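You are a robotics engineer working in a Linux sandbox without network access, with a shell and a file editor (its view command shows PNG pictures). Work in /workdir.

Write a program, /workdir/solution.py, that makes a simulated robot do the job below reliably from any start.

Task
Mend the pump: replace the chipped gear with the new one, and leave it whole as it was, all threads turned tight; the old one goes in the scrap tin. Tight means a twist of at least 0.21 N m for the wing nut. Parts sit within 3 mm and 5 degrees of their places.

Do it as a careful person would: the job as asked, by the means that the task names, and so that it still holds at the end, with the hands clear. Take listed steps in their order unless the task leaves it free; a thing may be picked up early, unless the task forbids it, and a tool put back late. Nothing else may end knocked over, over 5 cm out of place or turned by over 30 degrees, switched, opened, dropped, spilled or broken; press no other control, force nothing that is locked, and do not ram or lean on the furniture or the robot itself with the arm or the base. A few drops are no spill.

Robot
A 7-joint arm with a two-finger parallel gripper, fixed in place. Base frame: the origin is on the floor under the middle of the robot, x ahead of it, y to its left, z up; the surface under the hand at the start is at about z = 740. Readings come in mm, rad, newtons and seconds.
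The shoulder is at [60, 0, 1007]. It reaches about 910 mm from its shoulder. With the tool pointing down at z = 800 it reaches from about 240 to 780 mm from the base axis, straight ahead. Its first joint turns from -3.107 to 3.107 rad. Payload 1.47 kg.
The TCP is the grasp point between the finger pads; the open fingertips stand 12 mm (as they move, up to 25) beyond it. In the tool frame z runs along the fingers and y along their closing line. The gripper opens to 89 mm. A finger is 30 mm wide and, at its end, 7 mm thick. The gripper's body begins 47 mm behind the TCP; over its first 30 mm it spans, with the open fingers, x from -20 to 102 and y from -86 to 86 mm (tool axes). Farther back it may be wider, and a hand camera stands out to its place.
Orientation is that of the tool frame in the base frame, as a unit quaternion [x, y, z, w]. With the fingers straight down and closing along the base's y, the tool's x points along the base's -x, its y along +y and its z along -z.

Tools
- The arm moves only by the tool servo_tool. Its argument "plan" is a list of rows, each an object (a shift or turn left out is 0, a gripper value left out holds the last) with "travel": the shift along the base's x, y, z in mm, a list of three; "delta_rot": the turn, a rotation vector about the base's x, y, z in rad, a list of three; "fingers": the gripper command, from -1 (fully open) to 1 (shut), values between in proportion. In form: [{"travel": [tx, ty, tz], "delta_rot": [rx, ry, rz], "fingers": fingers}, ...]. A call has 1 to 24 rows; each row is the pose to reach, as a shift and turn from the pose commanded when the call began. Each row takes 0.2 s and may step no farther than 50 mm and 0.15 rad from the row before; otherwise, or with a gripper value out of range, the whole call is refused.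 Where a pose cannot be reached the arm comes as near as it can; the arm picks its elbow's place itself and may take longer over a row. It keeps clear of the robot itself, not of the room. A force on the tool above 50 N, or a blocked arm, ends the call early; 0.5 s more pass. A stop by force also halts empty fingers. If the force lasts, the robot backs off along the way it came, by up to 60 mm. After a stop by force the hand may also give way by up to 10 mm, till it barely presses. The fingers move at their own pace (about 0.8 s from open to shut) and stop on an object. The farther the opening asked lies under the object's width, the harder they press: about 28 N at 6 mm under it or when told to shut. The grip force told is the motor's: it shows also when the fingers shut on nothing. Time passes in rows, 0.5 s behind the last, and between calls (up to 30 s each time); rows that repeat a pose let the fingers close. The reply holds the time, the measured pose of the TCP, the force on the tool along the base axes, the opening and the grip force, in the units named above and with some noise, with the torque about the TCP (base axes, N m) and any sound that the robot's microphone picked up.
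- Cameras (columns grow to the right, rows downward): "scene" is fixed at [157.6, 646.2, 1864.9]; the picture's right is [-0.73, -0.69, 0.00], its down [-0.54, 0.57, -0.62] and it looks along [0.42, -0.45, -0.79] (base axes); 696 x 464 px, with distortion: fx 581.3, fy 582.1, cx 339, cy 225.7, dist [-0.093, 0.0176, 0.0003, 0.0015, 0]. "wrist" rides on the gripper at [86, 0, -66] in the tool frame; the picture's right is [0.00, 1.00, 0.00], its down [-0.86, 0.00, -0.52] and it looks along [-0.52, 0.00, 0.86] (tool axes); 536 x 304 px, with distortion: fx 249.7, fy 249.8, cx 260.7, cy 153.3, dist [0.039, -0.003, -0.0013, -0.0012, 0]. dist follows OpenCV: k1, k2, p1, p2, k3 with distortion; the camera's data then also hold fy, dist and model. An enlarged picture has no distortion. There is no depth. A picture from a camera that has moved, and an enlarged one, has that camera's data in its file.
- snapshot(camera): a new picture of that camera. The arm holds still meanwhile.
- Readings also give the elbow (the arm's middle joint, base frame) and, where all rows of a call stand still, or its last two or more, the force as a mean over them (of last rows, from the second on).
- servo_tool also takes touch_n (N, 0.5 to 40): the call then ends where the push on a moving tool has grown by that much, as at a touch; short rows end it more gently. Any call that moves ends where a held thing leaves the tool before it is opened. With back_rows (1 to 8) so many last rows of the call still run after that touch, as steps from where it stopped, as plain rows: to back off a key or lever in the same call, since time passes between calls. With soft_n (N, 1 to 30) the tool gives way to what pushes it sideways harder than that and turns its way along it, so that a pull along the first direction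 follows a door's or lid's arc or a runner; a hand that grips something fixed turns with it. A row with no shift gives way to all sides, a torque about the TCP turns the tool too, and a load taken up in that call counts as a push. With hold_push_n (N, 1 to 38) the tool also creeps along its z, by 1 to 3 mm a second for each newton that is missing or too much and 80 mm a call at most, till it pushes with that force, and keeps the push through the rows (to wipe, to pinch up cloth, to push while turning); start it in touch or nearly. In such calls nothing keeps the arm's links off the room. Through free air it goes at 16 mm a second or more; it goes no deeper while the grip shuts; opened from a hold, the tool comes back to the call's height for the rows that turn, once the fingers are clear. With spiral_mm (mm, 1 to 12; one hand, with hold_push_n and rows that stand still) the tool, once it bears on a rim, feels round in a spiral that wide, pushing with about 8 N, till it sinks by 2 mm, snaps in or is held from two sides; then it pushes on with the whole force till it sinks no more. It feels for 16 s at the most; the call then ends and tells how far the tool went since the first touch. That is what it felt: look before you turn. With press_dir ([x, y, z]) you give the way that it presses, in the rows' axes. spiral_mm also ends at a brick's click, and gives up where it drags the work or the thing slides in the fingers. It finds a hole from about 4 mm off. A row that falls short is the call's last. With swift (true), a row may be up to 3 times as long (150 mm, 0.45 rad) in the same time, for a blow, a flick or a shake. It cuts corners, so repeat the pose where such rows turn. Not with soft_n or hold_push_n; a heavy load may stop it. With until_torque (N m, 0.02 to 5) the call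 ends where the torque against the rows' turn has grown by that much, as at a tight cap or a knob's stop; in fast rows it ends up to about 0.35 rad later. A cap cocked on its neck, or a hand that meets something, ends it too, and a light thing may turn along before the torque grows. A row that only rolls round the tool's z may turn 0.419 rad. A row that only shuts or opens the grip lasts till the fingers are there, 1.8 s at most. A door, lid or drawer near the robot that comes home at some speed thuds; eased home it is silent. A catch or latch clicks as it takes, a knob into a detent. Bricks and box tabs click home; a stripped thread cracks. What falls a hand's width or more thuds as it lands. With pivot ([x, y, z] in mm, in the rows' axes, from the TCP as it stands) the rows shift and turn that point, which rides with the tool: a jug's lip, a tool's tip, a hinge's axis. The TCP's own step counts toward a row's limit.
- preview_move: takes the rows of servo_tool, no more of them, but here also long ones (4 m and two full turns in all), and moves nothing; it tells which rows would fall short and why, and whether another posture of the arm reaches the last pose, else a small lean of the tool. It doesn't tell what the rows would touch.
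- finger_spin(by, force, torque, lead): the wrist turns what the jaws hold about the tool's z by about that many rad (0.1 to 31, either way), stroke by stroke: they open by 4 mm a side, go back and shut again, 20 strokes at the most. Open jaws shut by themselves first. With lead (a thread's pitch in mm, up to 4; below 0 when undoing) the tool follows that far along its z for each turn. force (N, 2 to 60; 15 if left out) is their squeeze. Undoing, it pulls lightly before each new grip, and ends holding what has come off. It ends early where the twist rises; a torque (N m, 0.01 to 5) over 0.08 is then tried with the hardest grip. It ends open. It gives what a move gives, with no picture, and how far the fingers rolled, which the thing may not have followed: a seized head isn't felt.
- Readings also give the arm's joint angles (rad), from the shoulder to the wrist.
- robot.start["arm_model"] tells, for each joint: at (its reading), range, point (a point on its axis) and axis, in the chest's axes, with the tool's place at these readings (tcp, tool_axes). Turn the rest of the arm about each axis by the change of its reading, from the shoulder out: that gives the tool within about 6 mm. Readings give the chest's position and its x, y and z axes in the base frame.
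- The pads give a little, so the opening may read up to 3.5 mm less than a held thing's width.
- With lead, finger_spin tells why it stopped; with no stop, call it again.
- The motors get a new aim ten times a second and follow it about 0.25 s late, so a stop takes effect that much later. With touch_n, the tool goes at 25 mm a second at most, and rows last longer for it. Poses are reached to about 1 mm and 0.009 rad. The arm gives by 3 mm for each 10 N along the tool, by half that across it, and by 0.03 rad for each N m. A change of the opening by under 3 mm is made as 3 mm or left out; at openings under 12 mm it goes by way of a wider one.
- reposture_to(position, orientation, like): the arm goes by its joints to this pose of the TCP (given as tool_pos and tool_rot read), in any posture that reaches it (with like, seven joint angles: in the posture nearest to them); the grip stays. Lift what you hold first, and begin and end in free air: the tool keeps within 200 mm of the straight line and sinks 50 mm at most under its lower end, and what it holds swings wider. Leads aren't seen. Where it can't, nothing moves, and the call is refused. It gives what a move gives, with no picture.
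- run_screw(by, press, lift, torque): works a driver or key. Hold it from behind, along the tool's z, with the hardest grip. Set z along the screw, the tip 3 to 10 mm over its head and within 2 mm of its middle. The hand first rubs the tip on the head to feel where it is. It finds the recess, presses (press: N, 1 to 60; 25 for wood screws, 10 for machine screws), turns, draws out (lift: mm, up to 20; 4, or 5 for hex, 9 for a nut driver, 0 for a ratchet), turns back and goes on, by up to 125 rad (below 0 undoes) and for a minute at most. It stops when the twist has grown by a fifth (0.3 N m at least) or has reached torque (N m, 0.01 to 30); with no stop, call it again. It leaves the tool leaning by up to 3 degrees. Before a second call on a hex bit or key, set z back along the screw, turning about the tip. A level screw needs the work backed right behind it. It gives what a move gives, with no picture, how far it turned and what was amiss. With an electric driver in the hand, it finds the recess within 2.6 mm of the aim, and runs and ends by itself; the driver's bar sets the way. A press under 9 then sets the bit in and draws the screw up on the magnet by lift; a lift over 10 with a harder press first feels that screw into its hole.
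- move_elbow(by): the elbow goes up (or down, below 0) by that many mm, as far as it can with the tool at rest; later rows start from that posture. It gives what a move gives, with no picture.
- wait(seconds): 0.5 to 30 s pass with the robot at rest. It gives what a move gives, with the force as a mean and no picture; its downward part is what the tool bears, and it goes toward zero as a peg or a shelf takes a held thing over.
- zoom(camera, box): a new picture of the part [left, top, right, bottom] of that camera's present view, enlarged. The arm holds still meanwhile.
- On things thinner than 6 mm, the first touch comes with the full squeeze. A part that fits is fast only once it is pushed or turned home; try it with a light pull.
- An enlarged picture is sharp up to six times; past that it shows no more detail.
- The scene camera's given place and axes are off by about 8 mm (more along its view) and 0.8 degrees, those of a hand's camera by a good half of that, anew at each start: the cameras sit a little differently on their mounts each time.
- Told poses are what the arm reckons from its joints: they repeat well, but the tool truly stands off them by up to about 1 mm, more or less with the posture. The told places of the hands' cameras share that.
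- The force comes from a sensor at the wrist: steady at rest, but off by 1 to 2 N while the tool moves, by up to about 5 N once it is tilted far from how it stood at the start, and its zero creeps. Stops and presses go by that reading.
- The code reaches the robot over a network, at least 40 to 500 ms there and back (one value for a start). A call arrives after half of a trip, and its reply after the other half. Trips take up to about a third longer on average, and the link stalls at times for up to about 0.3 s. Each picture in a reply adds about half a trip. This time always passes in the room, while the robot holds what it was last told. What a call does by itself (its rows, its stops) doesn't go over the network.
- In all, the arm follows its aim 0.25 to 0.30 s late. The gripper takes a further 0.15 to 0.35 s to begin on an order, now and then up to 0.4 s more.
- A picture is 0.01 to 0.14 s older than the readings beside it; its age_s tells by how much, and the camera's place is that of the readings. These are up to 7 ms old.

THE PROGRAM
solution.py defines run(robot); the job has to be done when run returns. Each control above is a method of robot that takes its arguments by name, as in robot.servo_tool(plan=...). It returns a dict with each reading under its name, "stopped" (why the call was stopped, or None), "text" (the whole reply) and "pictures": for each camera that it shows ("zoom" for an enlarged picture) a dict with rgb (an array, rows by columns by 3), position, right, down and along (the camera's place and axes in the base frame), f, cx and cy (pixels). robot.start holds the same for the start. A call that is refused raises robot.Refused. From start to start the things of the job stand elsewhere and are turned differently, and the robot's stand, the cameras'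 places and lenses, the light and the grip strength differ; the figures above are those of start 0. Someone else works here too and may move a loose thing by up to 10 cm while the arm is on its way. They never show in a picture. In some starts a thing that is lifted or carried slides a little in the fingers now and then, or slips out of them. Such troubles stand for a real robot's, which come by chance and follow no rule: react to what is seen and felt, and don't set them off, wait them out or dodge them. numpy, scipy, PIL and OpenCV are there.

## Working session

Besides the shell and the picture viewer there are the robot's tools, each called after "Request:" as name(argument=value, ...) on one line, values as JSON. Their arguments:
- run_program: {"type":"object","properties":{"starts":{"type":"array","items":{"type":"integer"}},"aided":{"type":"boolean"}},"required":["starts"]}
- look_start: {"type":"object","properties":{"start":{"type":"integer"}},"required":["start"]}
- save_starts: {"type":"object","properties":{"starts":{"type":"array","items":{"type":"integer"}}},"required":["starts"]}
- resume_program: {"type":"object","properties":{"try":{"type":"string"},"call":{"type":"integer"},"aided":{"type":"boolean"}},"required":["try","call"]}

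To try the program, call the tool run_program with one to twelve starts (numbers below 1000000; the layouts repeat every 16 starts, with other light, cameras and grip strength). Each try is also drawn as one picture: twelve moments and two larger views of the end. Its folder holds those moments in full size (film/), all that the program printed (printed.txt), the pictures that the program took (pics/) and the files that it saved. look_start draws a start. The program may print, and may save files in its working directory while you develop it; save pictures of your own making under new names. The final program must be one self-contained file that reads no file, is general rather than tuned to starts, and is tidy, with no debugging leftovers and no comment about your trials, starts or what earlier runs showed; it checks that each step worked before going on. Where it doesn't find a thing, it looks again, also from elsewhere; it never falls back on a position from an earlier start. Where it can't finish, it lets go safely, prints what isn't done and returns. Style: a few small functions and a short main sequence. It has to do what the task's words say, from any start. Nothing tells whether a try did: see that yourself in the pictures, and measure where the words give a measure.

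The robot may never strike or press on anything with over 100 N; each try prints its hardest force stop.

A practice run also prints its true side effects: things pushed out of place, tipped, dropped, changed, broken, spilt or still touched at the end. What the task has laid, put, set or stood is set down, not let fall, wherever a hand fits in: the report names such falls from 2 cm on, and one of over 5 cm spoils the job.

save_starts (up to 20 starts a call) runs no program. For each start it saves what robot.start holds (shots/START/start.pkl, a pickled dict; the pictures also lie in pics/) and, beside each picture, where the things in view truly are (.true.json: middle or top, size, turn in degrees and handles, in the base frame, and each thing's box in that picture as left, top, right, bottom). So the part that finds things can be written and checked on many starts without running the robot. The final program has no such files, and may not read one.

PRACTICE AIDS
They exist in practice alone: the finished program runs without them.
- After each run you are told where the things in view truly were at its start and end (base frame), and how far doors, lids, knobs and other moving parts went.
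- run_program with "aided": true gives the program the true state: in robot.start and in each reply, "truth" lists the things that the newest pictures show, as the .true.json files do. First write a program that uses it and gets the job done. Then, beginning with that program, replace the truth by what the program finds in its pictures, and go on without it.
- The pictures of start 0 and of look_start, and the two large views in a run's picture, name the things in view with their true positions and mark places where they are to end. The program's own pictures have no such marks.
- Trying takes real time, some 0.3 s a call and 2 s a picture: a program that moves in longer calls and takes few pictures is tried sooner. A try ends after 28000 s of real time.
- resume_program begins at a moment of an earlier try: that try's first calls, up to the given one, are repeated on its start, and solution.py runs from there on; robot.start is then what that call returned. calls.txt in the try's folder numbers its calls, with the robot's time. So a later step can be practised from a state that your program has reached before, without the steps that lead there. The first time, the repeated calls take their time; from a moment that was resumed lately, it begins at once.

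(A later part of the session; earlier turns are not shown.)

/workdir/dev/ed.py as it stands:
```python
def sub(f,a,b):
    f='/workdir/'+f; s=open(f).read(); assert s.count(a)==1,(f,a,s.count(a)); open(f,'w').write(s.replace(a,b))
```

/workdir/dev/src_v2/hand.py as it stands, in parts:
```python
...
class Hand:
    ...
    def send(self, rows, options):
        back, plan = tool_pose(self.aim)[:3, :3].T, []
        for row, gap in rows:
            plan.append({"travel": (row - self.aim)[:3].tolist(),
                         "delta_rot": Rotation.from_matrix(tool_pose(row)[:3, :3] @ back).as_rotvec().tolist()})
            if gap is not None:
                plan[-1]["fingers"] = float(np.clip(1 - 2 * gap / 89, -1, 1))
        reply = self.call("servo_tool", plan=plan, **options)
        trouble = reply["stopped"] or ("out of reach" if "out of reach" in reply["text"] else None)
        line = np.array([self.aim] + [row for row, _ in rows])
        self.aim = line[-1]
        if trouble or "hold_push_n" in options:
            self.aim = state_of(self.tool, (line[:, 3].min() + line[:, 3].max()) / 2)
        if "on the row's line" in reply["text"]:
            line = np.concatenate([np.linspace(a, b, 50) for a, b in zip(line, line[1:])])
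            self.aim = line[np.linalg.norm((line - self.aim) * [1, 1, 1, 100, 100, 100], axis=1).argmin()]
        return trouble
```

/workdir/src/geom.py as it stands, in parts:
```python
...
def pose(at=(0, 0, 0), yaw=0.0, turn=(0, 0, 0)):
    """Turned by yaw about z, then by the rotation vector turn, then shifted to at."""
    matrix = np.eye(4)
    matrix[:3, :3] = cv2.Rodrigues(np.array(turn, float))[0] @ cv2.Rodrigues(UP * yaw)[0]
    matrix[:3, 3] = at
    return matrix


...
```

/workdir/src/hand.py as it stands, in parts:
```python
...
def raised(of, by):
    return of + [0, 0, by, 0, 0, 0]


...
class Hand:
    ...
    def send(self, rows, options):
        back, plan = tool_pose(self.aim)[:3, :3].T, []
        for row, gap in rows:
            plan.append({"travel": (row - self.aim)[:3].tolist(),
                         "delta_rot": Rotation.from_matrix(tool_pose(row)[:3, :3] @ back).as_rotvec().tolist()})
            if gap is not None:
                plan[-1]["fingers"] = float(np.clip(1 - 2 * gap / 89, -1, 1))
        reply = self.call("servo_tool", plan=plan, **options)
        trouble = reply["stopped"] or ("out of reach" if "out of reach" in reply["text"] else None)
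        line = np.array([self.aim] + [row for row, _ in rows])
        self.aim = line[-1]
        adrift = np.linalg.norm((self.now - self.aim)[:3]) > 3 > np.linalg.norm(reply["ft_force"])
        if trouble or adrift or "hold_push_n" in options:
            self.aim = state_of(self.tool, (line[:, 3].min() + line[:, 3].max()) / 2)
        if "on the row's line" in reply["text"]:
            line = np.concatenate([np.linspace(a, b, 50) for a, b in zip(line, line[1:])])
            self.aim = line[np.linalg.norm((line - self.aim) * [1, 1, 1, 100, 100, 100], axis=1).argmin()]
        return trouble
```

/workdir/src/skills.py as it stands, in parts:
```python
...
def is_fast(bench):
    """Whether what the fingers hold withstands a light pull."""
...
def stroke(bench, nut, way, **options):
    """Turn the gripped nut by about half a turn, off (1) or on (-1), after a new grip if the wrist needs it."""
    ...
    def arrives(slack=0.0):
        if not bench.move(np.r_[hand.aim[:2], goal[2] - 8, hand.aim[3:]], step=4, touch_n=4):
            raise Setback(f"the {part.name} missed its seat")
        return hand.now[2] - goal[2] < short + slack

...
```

```bash
cd /workdir; cat src/skills.py; cat dev/mk.sh dev/dbg.py dev/drop.py dev/ed.py dev/sum.sh
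```

```text
from finding import *


# ---------------------------------------------------------------- choosing a pose for the hand

SPARE = 16                                      # how much wider than a part the fingers open


def hand_boxes(gap):
    """Low and high corners of boxes round one half of the hand, in the tool frame."""
    y, tip = gap / 2, reach(gap)
    return np.array([[(-15, y, tip - 12), (15, y + 7, tip)], [(-15, y, tip - 40), (15, y + 14, tip - 12)],
                     [(-20, y, -47), (20, y + 40, tip - 40)], [(-20, -1, -77), (102, 86, -47)],
                     [(-50, -1, -300), (105, 86, -77)]])


def hand_corners(part):
    """All corners of the hand, open round the part and shut on it."""
    boxes = np.vstack([hand_boxes(part.width), hand_boxes(part.width + SPARE)])
    corners = np.array([corner for low, high in boxes for corner in product(*zip(low, high))])
    return np.vstack([corners, corners * [1, -1, 1]])


def easiest(bench, options, part, floor):
    """Of the (cost, tool pose) options the one that the arm reaches best without touching anything."""
    boxes, corners = hand_boxes(part.width + SPARE), hand_corners(part)
    points = np.vstack([carry(where, shape.points[::2]) for shape, where in bench.things(part)])
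    ranked = []
    for cost, tool in options:
        goal = wound(state_of(tool, 0))
        lean, twist = np.hypot(*goal[4:]), goal[3] - bearing(goal) + PI
        if overreach(goal) < 0 and lean < 1.25 and abs(twist) < 2.85 - lean and carry(tool, corners)[:, 2].min() > floor:
            cost += 3 * abs(wrap(goal[3] - bench.side(part))) + 100 * max(lean - 0.6, 0) * abs(np.cos(twist))
            ranked.append((cost, goal))
    best, choice = np.inf, None
    for cost, goal in sorted(ranked, key=lambda pair: pair[0]):
        if cost >= best:
            break
        local = carry(inverse(tool_pose(goal)), points)
        local[:, 1] = abs(local[:, 1])
        clear = np.maximum(boxes[:, 0] - local[:, None], local[:, None] - boxes[:, 1]).max(2).min(1)
        cost += 0.2 * (np.maximum(3 - clear, 0) ** 2).sum()
        if cost < best:
            best, choice = cost, goal
    if choice is None:
        raise Setback(f"the hand can't get there with the {part.name}")
    return choice


def grips_from_top(bench, part):
    tips = wing_grip(bench, part) - part.pose[2, 3] if on_stud(bench, part) else part.rest.waist
    for spin, pitch in product((0, PI) if part.period > 1 else np.arange(20) * PI / 10, (0, -0.25, 0.25, -0.5, 0.5)):
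        yield 60 * abs(pitch), (part.pose @ pose(UP * (tips + 15 * abs(np.sin(pitch))), spin)
                                @ pose(turn=(0, pitch, 0)) @ pose(UP * reach(part.width)) @ FLIP)


def grips_from_side(part):
    """Across the axis of a tumbled part, leaning towards its top, so that the hand can then stand it up."""
    axis, waist = part.pose[:3, 2], carry(part.pose, UP * part.rest.waist)
    line = axis if axis[2] > -0.95 else part.pose[:3, 0]
    spins = np.arange(12) * PI / 6 if part.rest.tilt == 180 and not part.period else (0, PI)
    for spin, pitch, aside, depth in product(spins, (-0.5, -0.25, 0, 0.25), (6, 2), range(3, 9)):
        tool = (pose(waist, np.arctan2(line[1], line[0]) + spin) @ pose(turn=(0, pitch, 0)) @ FLIP
                @ pose((aside, 0, depth - reach(part.width))))
        askew = np.arctan2(axis @ tool[:3, 0], -axis @ tool[:3, 2]) % (2 * PI)
        yield (90 if part.rest.tilt > 90 else 30) * askew - 1.5 * depth - aside, tool


def plan_grip(bench, part):
    """The hand's state for gripping the part where it is."""
    options = grips_from_side(part) if part.tumbled else grips_from_top(bench, part)
    return easiest(bench, options, part, part.shape.lowest(part.pose))


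def plan_rest(bench, spots, righting):
    """The hand's state for setting the held part on one of the spots; with righting, as upright as it goes."""
    part, hold, options = bench.held, inverse(bench.in_hand), []
    square, corners = pose(yaw=np.arctan2(hold[0, 1], hold[1, 1])), carry(hold, hand_corners(part))
    for tilt, yaw in product(np.arange(-31, 32) / 10, np.arange(12) * PI / 6 + yaw_of(bench.pump.pose)):
        turned = pose(yaw=yaw) @ pose(turn=(0, tilt, 0)) @ square
        lean, lowest = tilt_of(turned @ hold @ FLIP), part.shape.lowest(turned)
        drop = max(lowest + 0.5 - carry(turned, corners)[:, 2].min(), 0)
        if lean < 1.25 and drop < 12:
            turned[:3, 3] = np.r_[-part.shape.middle(turned)[:2], drop - lowest]
            cost = 80 * abs(tilt) * righting + 20 * lean + 3 * drop
            options += [(cost + 0.1 * apart(spot, spots[0]), pose(spot) @ turned @ hold) for spot in spots]
    return easiest(bench, options, part, spots[0][2])


# ---------------------------------------------------------------- taking and putting down

def grasp(bench, part):
    """Look at the part from above and again from close by, and shut the fingers on it."""
    far = bench.find(part)
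    goal, before, width = plan_grip(bench, part), part.pose, part.width
    clear = max(part.shape.highest(part.pose) - backed(goal, -reach(width))[2] + 10, 24)
    bench.travel(drawn_in(backed(goal, clear + 45)), width + SPARE)
    bench.move(backed(goal, clear + 10))
    seen = bench.sight(part, FAIR, far)
    change, shift = part.pose @ inverse(before), part.middle - part.shape.middle(before)
    if not seen or np.linalg.norm(shift) > 12 or Rotation.from_matrix(change[:3, :3]).magnitude() > 0.35:
        raise Setback(f"the {part.name} has moved")
    goal = goal + np.r_[shift, 0, 0, 0] if part.tumbled else state_of(change @ tool_pose(goal), goal[3])
    bench.move(backed(goal, clear))
    if bench.move(goal, step=5, settle=1, touch_n=5) and np.linalg.norm((bench.hand.now - goal)[:3]) > 3:
        raise Setback(f"something is in the way at the {part.name}")
    bench.move(0)
    if abs(bench.hand.gap - width) > 2.5:
        raise Setback(f"the fingers missed the {part.name}")


def take(bench, part):
    """Grip the part, free it and lift it."""
    grasp(bench, part)
    if on_stud(bench, part):
        unscrew(bench, part)
    start, rise = bench.hand.aim, 8 + part.slide * bench.at_seat(part, part.pose)
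    bench.in_hand = inverse(bench.hand.tool) @ part.pose
    bench.in_hand[1, 3] = 0
    bench.held, part.seated = part, False
    if bench.move(raised(start, rise), step=5, touch_n=30 if part is bench.cap else 12):
        bench.move(start, step=3, touch_n=20)
        let_go(bench)
        raise Setback(f"the {part.name} is stuck")
    bench.move(drawn_in(raised(bench.hand.aim, 25)))
    bench.inspect()


def held_straight(bench):
    return tilt_of(FLIP @ bench.in_hand) < 0.12


def let_go(bench):
    part, bench.held = bench.held, None
    part.pose = bench.hand.tool @ bench.in_hand
    part.felt = held_straight(bench) and tilt_of(part.pose) < 0.08
    bench.move(bench.hand.gap + SPARE, bench.hand.aim, backed(bench.hand.aim, 36), step=18)


def set_down(bench, spots, righting):
    """Lower the held part on one of the spots till it touches, and let go."""
    goal = plan_rest(bench, spots, righting)
    bench.travel(drawn_in(raised(goal, 45)))
    bench.move(raised(goal, 18))
    if not bench.move(raised(goal, -22), step=3, touch_n=3):
        raise Setback("there is nothing to set it on")
    let_go(bench)


def park(bench):
    set_down(bench, [bench.free_spot(bench.held)], righting=True)


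# ---------------------------------------------------------------- wing nuts

THREAD = 6.3                                    # how high over its seat a nut begins to bite


def on_stud(bench, part):
    return part in bench.nuts and any(bench.at_seat(nut, part.pose) for nut in bench.nuts)


def wing_grip(bench, nut):
    """The fingertips' height on the wings of a nut on its stud: they have to shut above the stud's end."""
    return max(nut.pose[2, 3] + nut.rest.waist, bench.pump.pose[2, 3] + 65.3)


def is_fast(bench):
    """Whether what the fingers hold withstands a light pull."""
    hand, before = bench.hand, bench.hand.now[2]
    bench.move(raised(hand.aim, 3), settle=1)
    risen = hand.now[2] - before
    bench.move(raised(hand.aim, -3))
    return risen < 1.5


def stroke(bench, nut, way, **options):
    """Turn the gripped nut by about half a turn, off (1) or on (-1), after a new grip if the wrist needs it."""
    hand = bench.hand
    end = bearing(hand.aim) - 3 + 1.6 * way
    if (end - hand.aim[3]) * way < 0.5:
        grip = state((*nut.pose[:2, 3], wing_grip(bench, nut) + reach(nut.width)), hand.aim[3])
        again = rolled(grip, -way * PI)
        bench.move(14, raised(grip, 9), raised(again, 9), again, again, 0)
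        if abs(hand.gap - nut.width) > 1.5:
            raise Setback("the fingers missed the wings")
    start = hand.aim[3]
    stopped = bench.move(rolled(hand.aim, end - start), **options)
    turned = hand.aim[3] - start
    nut.pose = pose(nut.pose[:3, 3] + UP * turned / (2 * PI), yaw_of(nut.pose) + turned)      # 1 mm pitch
    return stopped


def unscrew(bench, nut):
    for _ in range(20):
        if nut.pose[2, 3] > (bench.pump.pose @ nut.seat)[2, 3] + 4 and not is_fast(bench):
            return
        stroke(bench, nut, 1)
    raise Setback("the wing nut doesn't come off")


def tighten(bench):
    """Turn on in small steps till the twist is well over 0.21 N m. Returns whether it got there."""
    twists = [0.0]
    for _ in range(14):
        bench.move(rolled(bench.hand.aim, -0.05), settle=1)
        twists.append(bench.hand.reading["wrist_torque"][2])
        if min(twists[-2:]) > 0.3:
            return True
    return False


def screw_on(bench, nut):
    """Turn the held nut, which rests on its stud, down tight."""
    bench.held, nut.pose = None, bench.hand.tool @ bench.in_hand
    tight, caught = (bench.pump.pose @ nut.seat)[2, 3], False
    for _ in range(24):
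        if not caught:
            nut.pose[2, 3] = tight + THREAD
        if stroke(bench, nut, -1, until_torque=0.15, roll=0.4 if nut.pose[2, 3] > tight + 2 else 0.2) and tighten(bench):
            nut.seat = pose(nut.seat[:3, 3], bench.hand.now[3] - yaw_of(bench.pump.pose))
            bench.held, bench.in_hand = nut, inverse(bench.hand.tool) @ bench.pump.pose @ nut.seat
            return
        caught = caught or is_fast(bench)
    raise Setback("the wing nut doesn't get tight")


# ---------------------------------------------------------------- fitting

def mesh(bench, view):
    """Turn the gears' seat so that their teeth fall between those of the drive gear."""
    starts = [bench.pump.pose @ pose((18, 0, 14.3), k * PI / 20) for k in range(4)]
    fits = [fit(DRIVE, where, [view], [0.3, 0.3, 0, 0, 0, 0.2], 2)[0] for where in starts]
    drive = max(fits, key=lambda where: score(DRIVE, where, view))
    bench.old.seat = bench.new.seat = pose(bench.new.seat[:3, 3], PI / 10 - yaw_of(inverse(bench.pump.pose) @ drive))


def locate_pump(bench):
    """Look at the pump, and so at the seats of all its parts."""
    pump, height = bench.pump, bench.pump.pose[2, 3]
    pump.shape = bench.assembly()
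    view = bench.find(pump)
    if not pump.felt:
        pump.pose[2, 3], pump.felt = height, True
        view = bench.find(pump)
    if not bench.cover.seated:
        mesh(bench, view)
    bench.place_parts()


def push_in(bench, goal, short):
    """Lower the held part towards the goal, feeling for the way if it stops more than short mm above it."""
    hand, part = bench.hand, bench.held
    sway = 4 / part.shape.radius

    def arrives(slack=0.0):
        if not bench.move(np.r_[hand.aim[:2], goal[2] - 8, hand.aim[3:]], step=4, touch_n=4):
            raise Setback(f"the {part.name} missed its seat")
        return hand.now[2] - goal[2] < short + slack

    if arrives() or arrives():
        return
    for _ in range(2):
        bench.move(settle=2, hold_push_n=8, spiral_mm=3)
        if arrives(1.5):
            return
        bench.move(rolled(hand.aim, sway), rolled(hand.aim, -sway), hand.aim, roll=sway / 4, hold_push_n=4)
        if arrives(1.5):
            return
    bench.move(raised(hand.aim, part.slide + 8), step=6)
    raise Setback(f"the {part.name} doesn't go in")


def insert(bench, part):
    """Bring the held part over its seat and slide it down."""
    seat, above = bench.pump.pose @ part.seat, 115 - part.seat[2, 3]
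    spins = np.arange(0, 2 * PI - 0.01, part.period if part in (bench.new, bench.cover) else PI / 10)
    goal = easiest(bench, [(0, seat @ pose(yaw=spin) @ inverse(bench.in_hand)) for spin in spins], part, seat[2, 3] - 9)
    target = tool_pose(goal) @ bench.in_hand
    bench.travel(raised(goal, above))
    bench.inspect()
    goal = state_of(target @ inverse(bench.in_hand), goal[3])
    bench.move(raised(goal, above - 5))
    push_in(bench, goal, 8 if part in (bench.cap, *bench.nuts) else 3.5)


def snap_on(bench):
    for force in (10, 15, 20):
        bench.move(raised(bench.hand.aim, -14), step=2, touch_n=force)
    if not is_fast(bench):
        raise Setback("the cap doesn't hold")
    bench.move(raised(bench.hand.aim, -8), step=2, touch_n=12)
#!/bin/sh
cd /workdir; python dev/build.py solution.py src/geom.py src/parts.py src/vision.py src/hand.py src/finding.py src/skills.py src/job.py "$@"
python -m pyflakes solution.py 2>/dev/null; wc -l solution.py
import pickle, time, traceback, builtins
LOG = open('log.txt', 'w', buffering=1)
def log(*a): builtins.print(*a, file=LOG)
def print(*a): builtins.print(*a); log('!!', *a)
def brief(r):
    s = '; '.join(l for l in r['text'].split('\n') if not l.startswith(('chest', 'elbow', 'joint angles', 'tool_rot', 'joints allow', 'mean force')))
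    for a, b in (('ft_force', 'F'), ('wrist_torque', 'T'), ('finger_gap', 'gap'), ('finger_force', 'gf'), ('tool_pos', 'p'), ('clock: ', ''), ('the force on the tool changed by as much as was asked', 'touch'), ("the commanded pose now lies on the row's line, as far along as the tool got", 'online')): s = s.replace(a, b)
    return s
_call = Hand.call
COUNT = [0, 0]; TRUTH = []; DBG = {}
def call(self, control, **k):
    r = _call(self, control, **k); COUNT[0] += 1
    if r.get('truth'): TRUTH[:] = r['truth']
    if control not in ('zoom', 'snapshot'):
        n = self.now
        log('#%d' % COUNT[0], control.replace('servo_tool', ''), {a: b for a, b in k.items() if a not in ('plan', 'position', 'orientation', 'like')} or '', brief(r), 'yaw %.0f lean %.0f' % (np.degrees(n[3]), np.degrees(np.hypot(*n[4:]))), 'j', ' '.join('%.1f' % q for q in self.reading['joint angles']))
    else:
        COUNT[1] += 1; pic = r['pictures']['zoom']; b = DBG.get('bench')
        log('#%d' % COUNT[0], 'zoom d%03d' % COUNT[1])
        pickle.dump(dict(pic=pic, truth=r.get('truth'), last={k: v for k, v in self.reading.items() if k != 'pictures'}, correction=b.correction, state=snap(b)), open('d%03d.pkl' % COUNT[1], 'wb'))
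    return r
Hand.call = call
_send = Hand.send
def send(self, rows, options):
    t = _send(self, rows, options); off = (self.now - rows[-1][0])[:3]
    if not t and 'hold_push_n' not in options and np.linalg.norm(off) > 1.5: log('    OFF %.1f' % np.linalg.norm(off), off.round(1))
    return t
Hand.send = send
KEYS = ['cap', 'pulley', 'nut0', 'nut1', 'cover', 'old', 'new', 'pump', 'tin']
def snap(b):
    ts = b.parts + [b.pump, b.tin]
    return dict(pose={k: t.pose for k, t in zip(KEYS, ts)}, felt={k: t.felt for k, t in zip(KEYS, ts)}, seated={k: t.seated for k, t in zip(KEYS, b.parts)}, held=KEYS[ts.index(b.held)] if b.held else None, in_hand=b.in_hand)
NAMES = {'shaft cap': 'yellow shaft cap', 'pulley': 'belt pulley', 'cover': 'pump cover', 'pump': 'pump body'}
def versus(thing, where):
    m = thing.shape.middle(where) if thing.name != 'pump' else carry(where, (0, 0, 32))
    s = '%s at %s yaw %.1f tilt %.1f' % (thing.name, m.round(1), np.degrees(yaw_of(where)), np.degrees(tilt_of(where)))
    ts = sorted([t for t in TRUTH if t['name'] == NAMES.get(thing.name, thing.name)], key=lambda t: np.linalg.norm(m - t['centre']))
    return s + (' | err %s yaw %s tilt %s' % ((m - ts[0]['centre']).round(1), ts[0]['yaw'], ts[0]['tilt']) if ts else '')
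def wrap_method(name, after):
    f = getattr(Bench, name)
    def g(self, *a, **k):
        DBG['bench'] = self; t = time.process_time(); r = f(self, *a, **k); after(self, r, time.process_time() - t, *a); return r
    setattr(Bench, name, g)
wrap_method('__init__', lambda *a: None)
def _ref(b, r, t, thing, where, views, felt=False):
    if DBG.get('rec') is None: log('    REFINE%d%s %.2f' % (len(views), 'f' * bool(felt), r[0]), versus(thing, r[1]))
    else: DBG['rec'].append((round(float(r[0]), 2), int(np.degrees(tilt_of(r[1])))))
wrap_method('refine', _ref)
_recognise = Bench.recognise
def recognise(b, thing, view, centre, half, *a):
    DBG['rec'] = []; t = time.process_time(); r = _recognise(b, thing, view, centre, half, *a); rec = sorted(DBG.pop('rec'), reverse=True)[:4]
    log('    RECOG %.2f' % r[0], thing.name, centre.round(), rec, '%.1fs' % (time.process_time() - t), versus(thing, r[1]) if r[0] > FAIR else ''); return r
Bench.recognise = recognise
wrap_method('inspect', lambda b, r, t: log('    INHAND', b.in_hand[:3, 3].round(1), 'pitch %.1f' % np.degrees(np.arctan2(b.in_hand[0, 2], -b.in_hand[2, 2])), versus(b.held, b.hand.tool @ b.in_hand)))
wrap_method('free_spot', lambda b, r, t, p: log('    SPOT', r.round(), '%.1fs' % t))
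wrap_method('place_parts', lambda b, r, t: log('    PUMP', versus(b.pump, b.pump.pose), b.correction[:3, 3].round(1), 'gear %.1f' % np.degrees(yaw_of(b.new.seat))))
_persist = persist
def persist(bench, step, *a):
    log('=====', step.__name__, *[x.name for x in a]); return _persist(bench, step, *a)
_run = run
def run(robot):
    try: _run(robot)
    except Exception: log(traceback.format_exc()); raise
def toss(bench, part, rng):
    spot = bench.free_spot(part)
    yaw = bearing(spot) - PI + rng.choice([-1, 1]) * PI / 2
    pitch, height = rng.choice([1.2, -1.2]), rng.uniform(115, 150)
    goal = state_of(pose(spot + UP * height, yaw) @ pose(turn=(0, pitch, 0)) @ FLIP, yaw)
    bench.travel(goal); log('TOSS', part.name, pitch, height)
    part.near, part.pose, bench.held = bench.below(goal), None, None
    bench.move(bench.hand.gap + 20, goal, goal)
def first(bench, part, rng):
    if part.seated: locate_pump(bench)
    take(bench, part); toss(bench, part, rng)
def again(bench, part, rng):
    take_straight(bench, part); toss(bench, part, rng)
def last(bench, part):
    take_straight(bench, part); park(bench)
def _run(robot):
    bench = Bench(robot); rng = np.random.default_rng(int(robot.start['pictures']['wrist']['rgb'].sum()))
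    bench.hand.unfold(state(HOME, 0))
    persist(bench, calibrate); persist(bench, survey)
    for part in (bench.cap, bench.pulley, bench.new, bench.nuts[0]):
        for step in (first, again, again) if part in bench.nuts else (first, again):
            log('=====', step.__name__, part.name)
            if not _persist(bench, step, part, rng): print('FAILED', part.name); break
        else:
            if not persist(bench, last, part): print('FAILED', part.name)
        if bench.held: bench.held = None; bench.move(89)
def sub(f,a,b):
    f='/workdir/'+f; s=open(f).read(); assert s.count(a)==1,(f,a,s.count(a)); open(f,'w').write(s.replace(a,b))
#!/bin/sh
for d in /workdir/runs/$1_start*; do echo "## $(basename $d): $(grep -c '^#' $d/log.txt) calls, $(grep '^#' $d/log.txt | grep -o ' [0-9.]*; p:' | tail -1) $(grep -h 'Traceback' $d/log.txt)"; awk '/^=====/{s=$0} /^!!/{print NR, substr(s,7), $0} /heard/{match($0,/heard: [a-z, ]*/); h=h" ["substr(s,7)": "substr($0,RSTART+7,RLENGTH-11)"]"} END{print h}' $d/log.txt; done
```

```bash
cd /workdir; export PYTHONDONTWRITEBYTECODE=1; cp -r src dev/src_v3; cat > dev/t9.py <<'EOF'
from ed import sub
sub('src/hand.py', '''        adrift = np.linalg.norm((self.now - self.aim)[:3]) > 3 > np.linalg.norm(reply["ft_force"])
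        if trouble or adrift or "hold_push_n" in options:''', '''        if trouble or "hold_push_n" in options:''')
sub('src/skills.py', '''    if arrives() or arrives():
        return
''', '''    arrives()                                   # a first stop may be no more than a jolt
    if arrives():
        return
''')
sub('src/skills.py', 'raised(grip, 9), raised(again, 9)', 'raised(grip, 12), raised(again, 12)')
sub('src/skills.py', '''        if nut.pose[2, 3] > (bench.pump.pose @ nut.seat)[2, 3] + 4 and not is_fast(bench):
            return
        stroke(bench, nut, 1)
''', '''        stroke(bench, nut, 1)
        if nut.pose[2, 3] > (bench.pump.pose @ nut.seat)[2, 3] + 4 and not is_fast(bench):
            return
''')
EOF
cd dev && python t9.py; cd ..; ls runs | tail -15; grep -n "fit\|put_on" runs/022_start81*/log.txt | head; cat dev/lg.sh dev/f.sh; cat dev/rp.py
```

```text
021_start83
021_start84
021_start85
022_start86
022_start87
022_start88
022_start89
022_start90
022_start91
022_start92
022_start93
022_start94
022_start95
022_start96
022_start97
#!/bin/sh
# lg.sh run from to
sed -n "$2,$3p" /workdir/runs/$1/log.txt | sed 's/; F: \[\([^]]*\)\]; T: [^;]*;/ F[\1]/; s/ j [-0-9. ]*$//; s/; gf: [0-9.]*//; s/the commanded pose is now the measured one//' | cut -c1-${4:-200}
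#!/bin/sh
/workdir/dev/lg.sh $1 $2 $3 ${4:-175} | grep -v '^#[0-9]*  *[0-9.]*; p' | grep -v 'RECOG 0.[01]' | awk '/zoom/{z=$3; next}{print z, $0; z=""}'; echo
"""replay helpers for runs of the real program"""
from data import *
import vision as V, finding as F, time
from finding import *
KEYS = ['cap', 'pulley', 'nut0', 'nut1', 'cover', 'old', 'new', 'pump', 'tin']
class R: start=pickle.load(open('/workdir/shots/0/start.pkl','rb'))
B=Bench(R); TH=dict(zip(KEYS,B.parts+[B.pump,B.tin]))
def get(run,n): return load('%s/d%03d.pkl'%(run,n))[0]
def restore(d):
    s=d['state']
    for k,t in TH.items():
        t.pose=s['pose'][k]; t.felt=s.get('felt',{}).get(k,False)
        if k in s['seated']: t.seated=s['seated'][k]
    B.held=TH.get(s['held']); B.in_hand=s['in_hand']; B.hand.reading=d['last']; B.correction=d['correction']
    return mkview(V,d,d['correction'])
def show(run,ns,keys,out='m1.png',cols=3,scale=1.2):
    ims=[]
    for n in ns:
        d=get(run,n); v=restore(d)
        im=draw(v,[(TH[k].shape,TH[k].pose) for k in keys if TH[k].pose is not None],scale); cv2.putText(im,'%s %d'%(run,n),(5,15),0,.5,(255,255,255)); ims.append(im)
    grid(ims,out,cols)
if __name__=='__main__':
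    show(sys.argv[1],[int(x) for x in sys.argv[2].split(',')],sys.argv[3].split(',') if len(sys.argv)>3 else [])grep: runs/022_start81*/log.txt: No such file or directory
```

```bash
cd /workdir; dev/lg.sh 022_start86 1 2000 170 | awk '/===== put_on wing nut/{c++} c==1' | head -60; dev/lg.sh 022_start86 1 2000 170 | awk '/===== put_on cover/{c++} c==1' | head -30
```

```text
===== put_on wing nut
#281   572.1; p: [684.4, 228.7, 906.9] F[0.0, -0.4, -0.4] gap: 88.3 yaw -0 lean 1
#282 zoom d069
    REFINE1f 0.53 pump at [684.7 228.7 783.3] yaw 89.5 tilt 0.0 | err [ 0.7 -1.3 -0.7] yaw -90.0 tilt 0
    PUMP pump at [684.7 228.7 783.3] yaw 89.5 tilt 0.0 | err [ 0.7 -1.3 -0.7] yaw -90.0 tilt 0 [ 0.1 -5.   2.8] gear 18.0
#283   577.6; p: [623.6, 133.4, 910.5] F[0.0, -0.7, -0.6] gap: 88.3 yaw 177 lean 1
#284   580.6; p: [594.4, 88.2, 911.5] F[0.3, -0.2, -0.6] gap: 88.3 yaw -270 lean 0
#285 zoom d070
    REFINE1f 0.71 wing nut at [594.1  86.6 761.7] yaw -90.1 tilt 0.0 | err [ 0.1 -1.4  0.7] yaw 90.0 tilt 0
#286   583.2; p: [593.7, 86.6, 858.0] F[-0.1, -0.5, -0.5] gap: 19.2 yaw -270 lean 1
#287   584.0; p: [595.7, 86.5, 823.4] F[-0.1, -0.7, -0.4] gap: 19.2 yaw -270 lean 1
    OFF 1.6 [ 1.6 -0.1  0.4]
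#288 zoom d071
    REFINE2f 0.55 wing nut at [593.2  86.4 761.7] yaw -90.0 tilt 0.0 | err [-0.8 -1.6  0.7] yaw 90.0 tilt 0
#289   585.2; p: [593.7, 86.3, 813.7] F[-0.3, -0.6, -0.6] gap: 19.2 yaw -270 lean 1
#290  {'touch_n': 5} 587.0; p: [593.7, 86.1, 789.0] F[-0.2, -0.5, -0.5] gap: 19.2 yaw -270 lean 1
#291   588.2; p: [593.6, 86.1, 789.0] F[-0.1, -0.6, -0.6] gap: 3.2 yaw -270 lean 1
#292  {'touch_n': 12} 589.2; p: [593.6, 86.2, 797.3] F[-0.2, -0.5, -0.8] gap: 3.2 yaw -270 lean 1
#293   590.0; p: [593.9, 86.1, 822.0] F[-0.1, -0.9, -0.6] gap: 3.2 yaw -270 lean 1
#294 zoom d072
    INHAND [-0.7 -0.1 36.3] pitch 0.0 wing nut at [593.8  86.9 794.7] yaw -89.9 tilt 0.5 | err [-0.2 -1.1 -0.3] yaw 90.0 tilt 1
#295   592.4; p: [684.5, 176.0, 902.7] F[-0.1, -0.4, -0.4] gap: 3.2 yaw -271 lean 1
#296 zoom d073
    INHAND [-1.7 -0.  37.7] pitch 0.0 wing nut at [684.3 177.8 874. ] yaw -90.9 tilt 0.6 | err [ 0.3 -0.2 -1. ] yaw 89.0 tilt 0
#297   593.4; p: [684.3, 173.9, 898.7] F[-0.2, -0.4, -0.5] gap: 3.2 yaw -271 lean 1
#298  {'touch_n': 4} 596.9; p: [684.9, 175.2, 850.9] F[-1.0, 0.8, -1.0] gap: 3.2; stopped in row 15: touch; online yaw -270 lean 1
#299  {'touch_n': 4} 598.0; p: [684.5, 175.2, 849.7] F[-0.2, -1.2, -0.9] gap: 3.2; stopped in row 3: touch; online yaw -270 lean 1
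#300  {'hold_push_n': 8, 'spiral_mm': 3} 604.3; p: [684.0, 175.6, 846.7] F[0.7, 0.1, 0.4] gap: 3.2; the tool went since the first touch: [-0.4, -0.1, -0.1]; stopped in ro
#301  {'touch_n': 4} 605.4; p: [684.0, 175.6, 846.7] F[0.5, -0.2, 0.3] gap: 3.2; stopped in row 2: touch; online yaw -271 lean 1
#302   609.7; p: [684.1, 177.2, 846.1] F[0.4, -0.4, -0.4] gap: 3.2 yaw -450 lean 0
#303  {'until_torque': 0.15} 611.8; p: [684.2, 177.3, 845.7] F[-0.2, -0.6, -0.4] gap: 3.2 yaw -248 lean 0
#304   613.0; p: [684.1, 177.2, 845.7] F[2.5, 0.3, -4.7] gap: 3.2 yaw -248 lean 0
    OFF 3.2 [-0.3 -0.4 -3.2]
#305   614.0; p: [684.1, 177.2, 845.7] F[-0.1, -0.4, -0.2] gap: 3.2 yaw -248 lean 0
#306   618.5; p: [684.1, 177.5, 844.9] F[-2.1, -1.3, -0.1] gap: 3.2 yaw -428 lean 0
#307  {'until_torque': 0.15} 621.5; p: [684.2, 177.1, 844.5] F[0.6, -0.1, -0.4] gap: 3.2 yaw -248 lean 0
#308   626.6; p: [684.2, 177.4, 846.2] F[-0.5, -0.7, 1.8] gap: 3.2 yaw -428 lean 0
#309  {'until_torque': 0.15} 628.9; p: [684.2, 177.4, 845.8] F[-0.8, -0.4, 2.4] gap: 3.2 yaw 112 lean 0
#310   633.4; p: [684.1, 177.0, 844.4] F[-0.1, -0.4, -0.2] gap: 3.2 yaw -428 lean 0
#311  {'until_torque': 0.15} 635.7; p: [684.1, 177.8, 844.3] F[-2.6, 0.3, -0.4] gap: 3.2 yaw 112 lean 0
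#312   640.2; p: [684.1, 177.5, 844.7] F[0.4, -0.5, -0.1] gap: 3.2 yaw -68 lean 0
#313  {'until_torque': 0.15} 642.5; p: [684.2, 177.1, 843.9] F[0.0, -0.5, -0.3] gap: 3.2 yaw -248 lean 0
#314   646.8; p: [683.9, 177.1, 843.3] F[-0.3, -0.6, -0.3] gap: 3.2 yaw -428 lean 0
#315  {'until_torque': 0.15} 649.7; p: [683.9, 177.4, 842.9] F[0.2, -0.4, -0.5] gap: 3.2 yaw -248 lean 0
#316   654.8; p: [684.0, 177.4, 843.9] F[-2.7, -0.9, 1.6] gap: 3.2 yaw -428 lean 0
#317  {'until_torque': 0.15} 657.0; p: [684.1, 177.1, 843.4] F[-0.5, -0.6, 0.5] gap: 3.2 yaw -248 lean 0
#318   661.2; p: [684.0, 177.2, 842.1] F[-1.4, -0.9, -0.4] gap: 3.2 yaw -428 lean 0
#319  {'until_torque': 0.15} 663.6; p: [684.0, 177.2, 841.6] F[0.1, -1.2, -0.5] gap: 3.2 yaw -247 lean 0
#320   668.1; p: [684.0, 176.9, 841.8] F[0.0, -0.7, -0.5] gap: 3.2 yaw -427 lean 0
#321  {'until_torque': 0.15} 670.3; p: [683.9, 177.5, 841.3] F[-2.1, 1.0, -0.4] gap: 3.2 yaw 112 lean 0
#322   674.8; p: [684.5, 177.1, 841.4] F[-1.0, -1.2, -0.3] gap: 3.2 yaw -427 lean 0
#323  {'until_torque': 0.15} 678.6; p: [684.0, 177.7, 840.9] F[-2.5, 0.4, -0.4] gap: 3.2 yaw -248 lean 0
#324   682.9; p: [684.0, 177.3, 841.7] F[-2.1, -1.5, -0.1] gap: 3.2 yaw -428 lean 0
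#325  {'until_torque': 0.15} 686.8; p: [684.0, 177.3, 841.2] F[-0.1, -0.7, -0.4] gap: 3.2 yaw 112 lean 0
#326   691.0; p: [683.8, 177.5, 841.1] F[-0.6, -0.8, -0.5] gap: 3.2 yaw -428 lean 0
#327  {'until_torque': 0.15} 695.6; p: [684.0, 177.1, 840.6] F[0.7, -0.8, -0.5] gap: 3.2 yaw -247 lean 0
#328   700.0; p: [684.0, 177.5, 842.0] F[0.2, -0.6, -0.4] gap: 3.2 yaw -428 lean 0
#329  {'until_torque': 0.15} 701.5; p: [684.1, 177.6, 842.0] F[0.4, -0.4, -0.6] gap: 3.2; stopped in row 5: the torque grew by the amount asked;  yaw -102 lean 0
#330   703.3; p: [684.1, 177.6, 842.0] F[0.0, -0.5, 1.1] gap: 3.2 yaw -105 lean 0
#331   704.3; p: [684.1, 177.6, 842.0] F[-1.4, -1.6, 2.9] gap: 3.2 yaw -107 lean 0
===== put_on cover
#258   531.5; p: [684.6, 223.6, 916.2] F[0.0, -0.5, -0.6] gap: 88.8 yaw -448 lean 1
#259   534.6; p: [684.4, 229.1, 905.9] F[0.2, -0.4, -0.6] gap: 88.8 yaw -0 lean 1
#260 zoom d062
    REFINE1f 0.56 pump at [684.5 228.5 783.3] yaw 89.7 tilt 0.0 | err [ 0.5 -1.5 -0.7] yaw -90.0 tilt 0
    PUMP pump at [684.5 228.5 783.3] yaw 89.7 tilt 0.0 | err [ 0.5 -1.5 -0.7] yaw -90.0 tilt 0 [ 0.1 -5.   2.8] gear 18.0
#261   538.1; p: [445.3, 437.7, 899.0] F[0.1, -0.4, -0.4] gap: 88.8 yaw -90 lean 1
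#262 zoom d063
    REFINE1f 0.59 cover at [445.4 437.7 749.1] yaw 89.8 tilt 0.0 | err [ 0.4 -1.3 -0.9] yaw -90.0 tilt 0
#263   540.8; p: [445.4, 437.5, 835.4] F[0.2, -0.7, -0.5] gap: 73.9 yaw -90 lean 1
#264   541.7; p: [444.9, 437.3, 799.8] F[0.1, -0.5, -0.7] gap: 73.9 yaw -90 lean 1
#265 zoom d064
    REFINE2f 0.57 cover at [445.4 437.7 749.1] yaw 89.7 tilt 0.0 | err [ 0.4 -1.3 -0.9] yaw -90.0 tilt 0
#266   543.0; p: [445.0, 437.7, 790.2] F[0.2, -0.5, -0.3] gap: 73.9 yaw -90 lean 1
#267  {'touch_n': 5} 545.0; p: [445.1, 437.9, 762.9] F[0.1, -0.6, -0.4] gap: 73.9 yaw -90 lean 1
#268   547.0; p: [445.0, 437.5, 762.9] F[0.1, -0.2, -0.2] gap: 57.9 yaw -90 lean 1
#269  {'touch_n': 12} 548.0; p: [444.8, 437.6, 770.1] F[0.0, -0.7, -2.6] gap: 57.9 yaw -90 lean 1
#270   549.0; p: [445.6, 437.7, 795.6] F[0.0, -0.6, -2.3] gap: 57.9 yaw -90 lean 1
#271 zoom d065
    INHAND [-0.4 -0.  23.7] pitch 0.0 cover at [445.7 437.3 781.9] yaw 89.5 tilt 0.6 | err [ 0.7 -1.7 -1.1] yaw -90.0 tilt 0
#272   553.0; p: [683.9, 229.5, 889.7] F[0.0, -0.7, -2.4] gap: 57.9 yaw -90 lean 1
#273 zoom d066
    INHAND [-0.3 -0.1 23.5] pitch 0.0 cover at [683.9 229.1 876.2] yaw 89.5 tilt 0.6 | err [-0.1 -1.9 -0.8] yaw -90.0 tilt 0
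#274   554.8; p: [684.5, 228.6, 884.3] F[0.1, -0.6, -2.4] gap: 57.9 yaw -90 lean 1
#275  {'touch_n': 4} 559.3; p: [684.8, 228.8, 816.7] F[0.2, -0.1, -0.6] gap: 57.9; stopped in row 19: touch; online yaw -90 lean 1
#276   561.1; p: [685.0, 228.3, 852.2] F[-0.1, -0.6, -0.9] gap: 73.6 yaw -90 lean 1
#277   565.1; p: [684.6, 228.3, 906.0] F[-0.1, -0.6, -0.7] gap: 88.3 yaw -0 lean 1
#278 zoom d067
    REFINE1f 0.51 pump at [684.8 228.7 783.3] yaw 89.5 tilt 0.0 | err [ 0.8 -1.3 -0.7] yaw -90.0 tilt 0
    PUMP pump at [684.8 228.7 783.3] yaw 89.5 tilt 0.0 | err [ 0.8 -1.3 -0.7] yaw -90.0 tilt 0 [ 0.1 -5.   2.8] gear 18.0
```

```bash
cd /workdir; ls runs/022_start87 | head -20; grep -n "RECOG 0.[3-9].*cover\|INHAND.*cover\|cover slipped" runs/022_start87/log.txt | cut -c1-220 | head
```

```text
calls.txt
d001.pkl
d002.pkl
d003.pkl
d004.pkl
d005.pkl
d006.pkl
d007.pkl
d008.pkl
d009.pkl
d010.pkl
d011.pkl
d012.pkl
d013.pkl
d014.pkl
d015.pkl
d016.pkl
d017.pkl
d018.pkl
d019.pkl
401:    INHAND [ 0.5  0.  24.1] pitch 0.0 cover at [683.4 230.9 895.2] yaw 89.4 tilt 0.2 | err [-36.6   0.9  69.2] yaw -105.0 tilt 126
404:!! Setback: the cover slipped out of the fingers.
427:    RECOG 0.48 cover [806. 232. 747.] [(0.48, 0), (0.48, 0), (0.46, 0), (0.46, 0)] 0.9s cover at [800.9 215.6 759.7] yaw 78.5 tilt 0.0 | err [-0.1  0.6 -2.3] yaw -102.0 tilt 0
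431:    RECOG 0.55 cover [801. 216. 750.] [(0.55, 0), (0.55, 0), (0.44, 0), (0.19, 9)] 0.6s cover at [800.7 215.2 760.8] yaw 78.4 tilt 0.0 | err [-0.3  0.2 -1.2] yaw -102.0 tilt 0
442:    RECOG 0.48 cover [801. 215. 751.] [(0.48, 0), (0.48, 0), (0.44, 0), (0.44, 0)] 0.9s cover at [800.5 215.3 761. ] yaw 78.3 tilt 0.0 | err [-0.5  0.3 -1. ] yaw -102.0 tilt 0
452:    RECOG 0.50 cover [801. 215. 751.] [(0.5, 0), (0.5, 0), (0.46, 0), (0.46, 0)] 0.9s cover at [800.9 215.3 760.1] yaw 78.4 tilt 0.0 | err [-0.1  0.3 -1.9] yaw -102.0 tilt 0
463:    RECOG 0.52 cover [801. 215. 750.] [(0.52, 0), (0.52, 0), (0.46, 0), (0.46, 0)] 1.0s cover at [800.6 215.4 760.8] yaw 78.4 tilt 0.0 | err [-0.4  0.4 -1.2] yaw -102.0 tilt 0
473:    RECOG 0.55 cover [801. 215. 751.] [(0.55, 0), (0.55, 0), (0.44, 0), (0.44, 0)] 0.8s cover at [800.9 215.2 760.6] yaw 78.4 tilt 0.0 | err [-0.1  0.2 -1.4] yaw -102.0 tilt 0
484:    RECOG 0.49 cover [801. 215. 751.] [(0.49, 0), (0.49, 0), (0.44, 0), (0.44, 0)] 0.9s cover at [800.3 215.3 760.7] yaw 78.4 tilt 0.0 | err [-0.7  0.3 -1.3] yaw -102.0 tilt 0
494:    RECOG 0.51 cover [800. 215. 751.] [(0.51, 0), (0.51, 0), (0.46, 0), (0.46, 0)] 0.8s cover at [800.8 215.2 760.3] yaw 78.3 tilt 0.0 | err [-0.2  0.2 -1.7] yaw -102.0 tilt 0
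```

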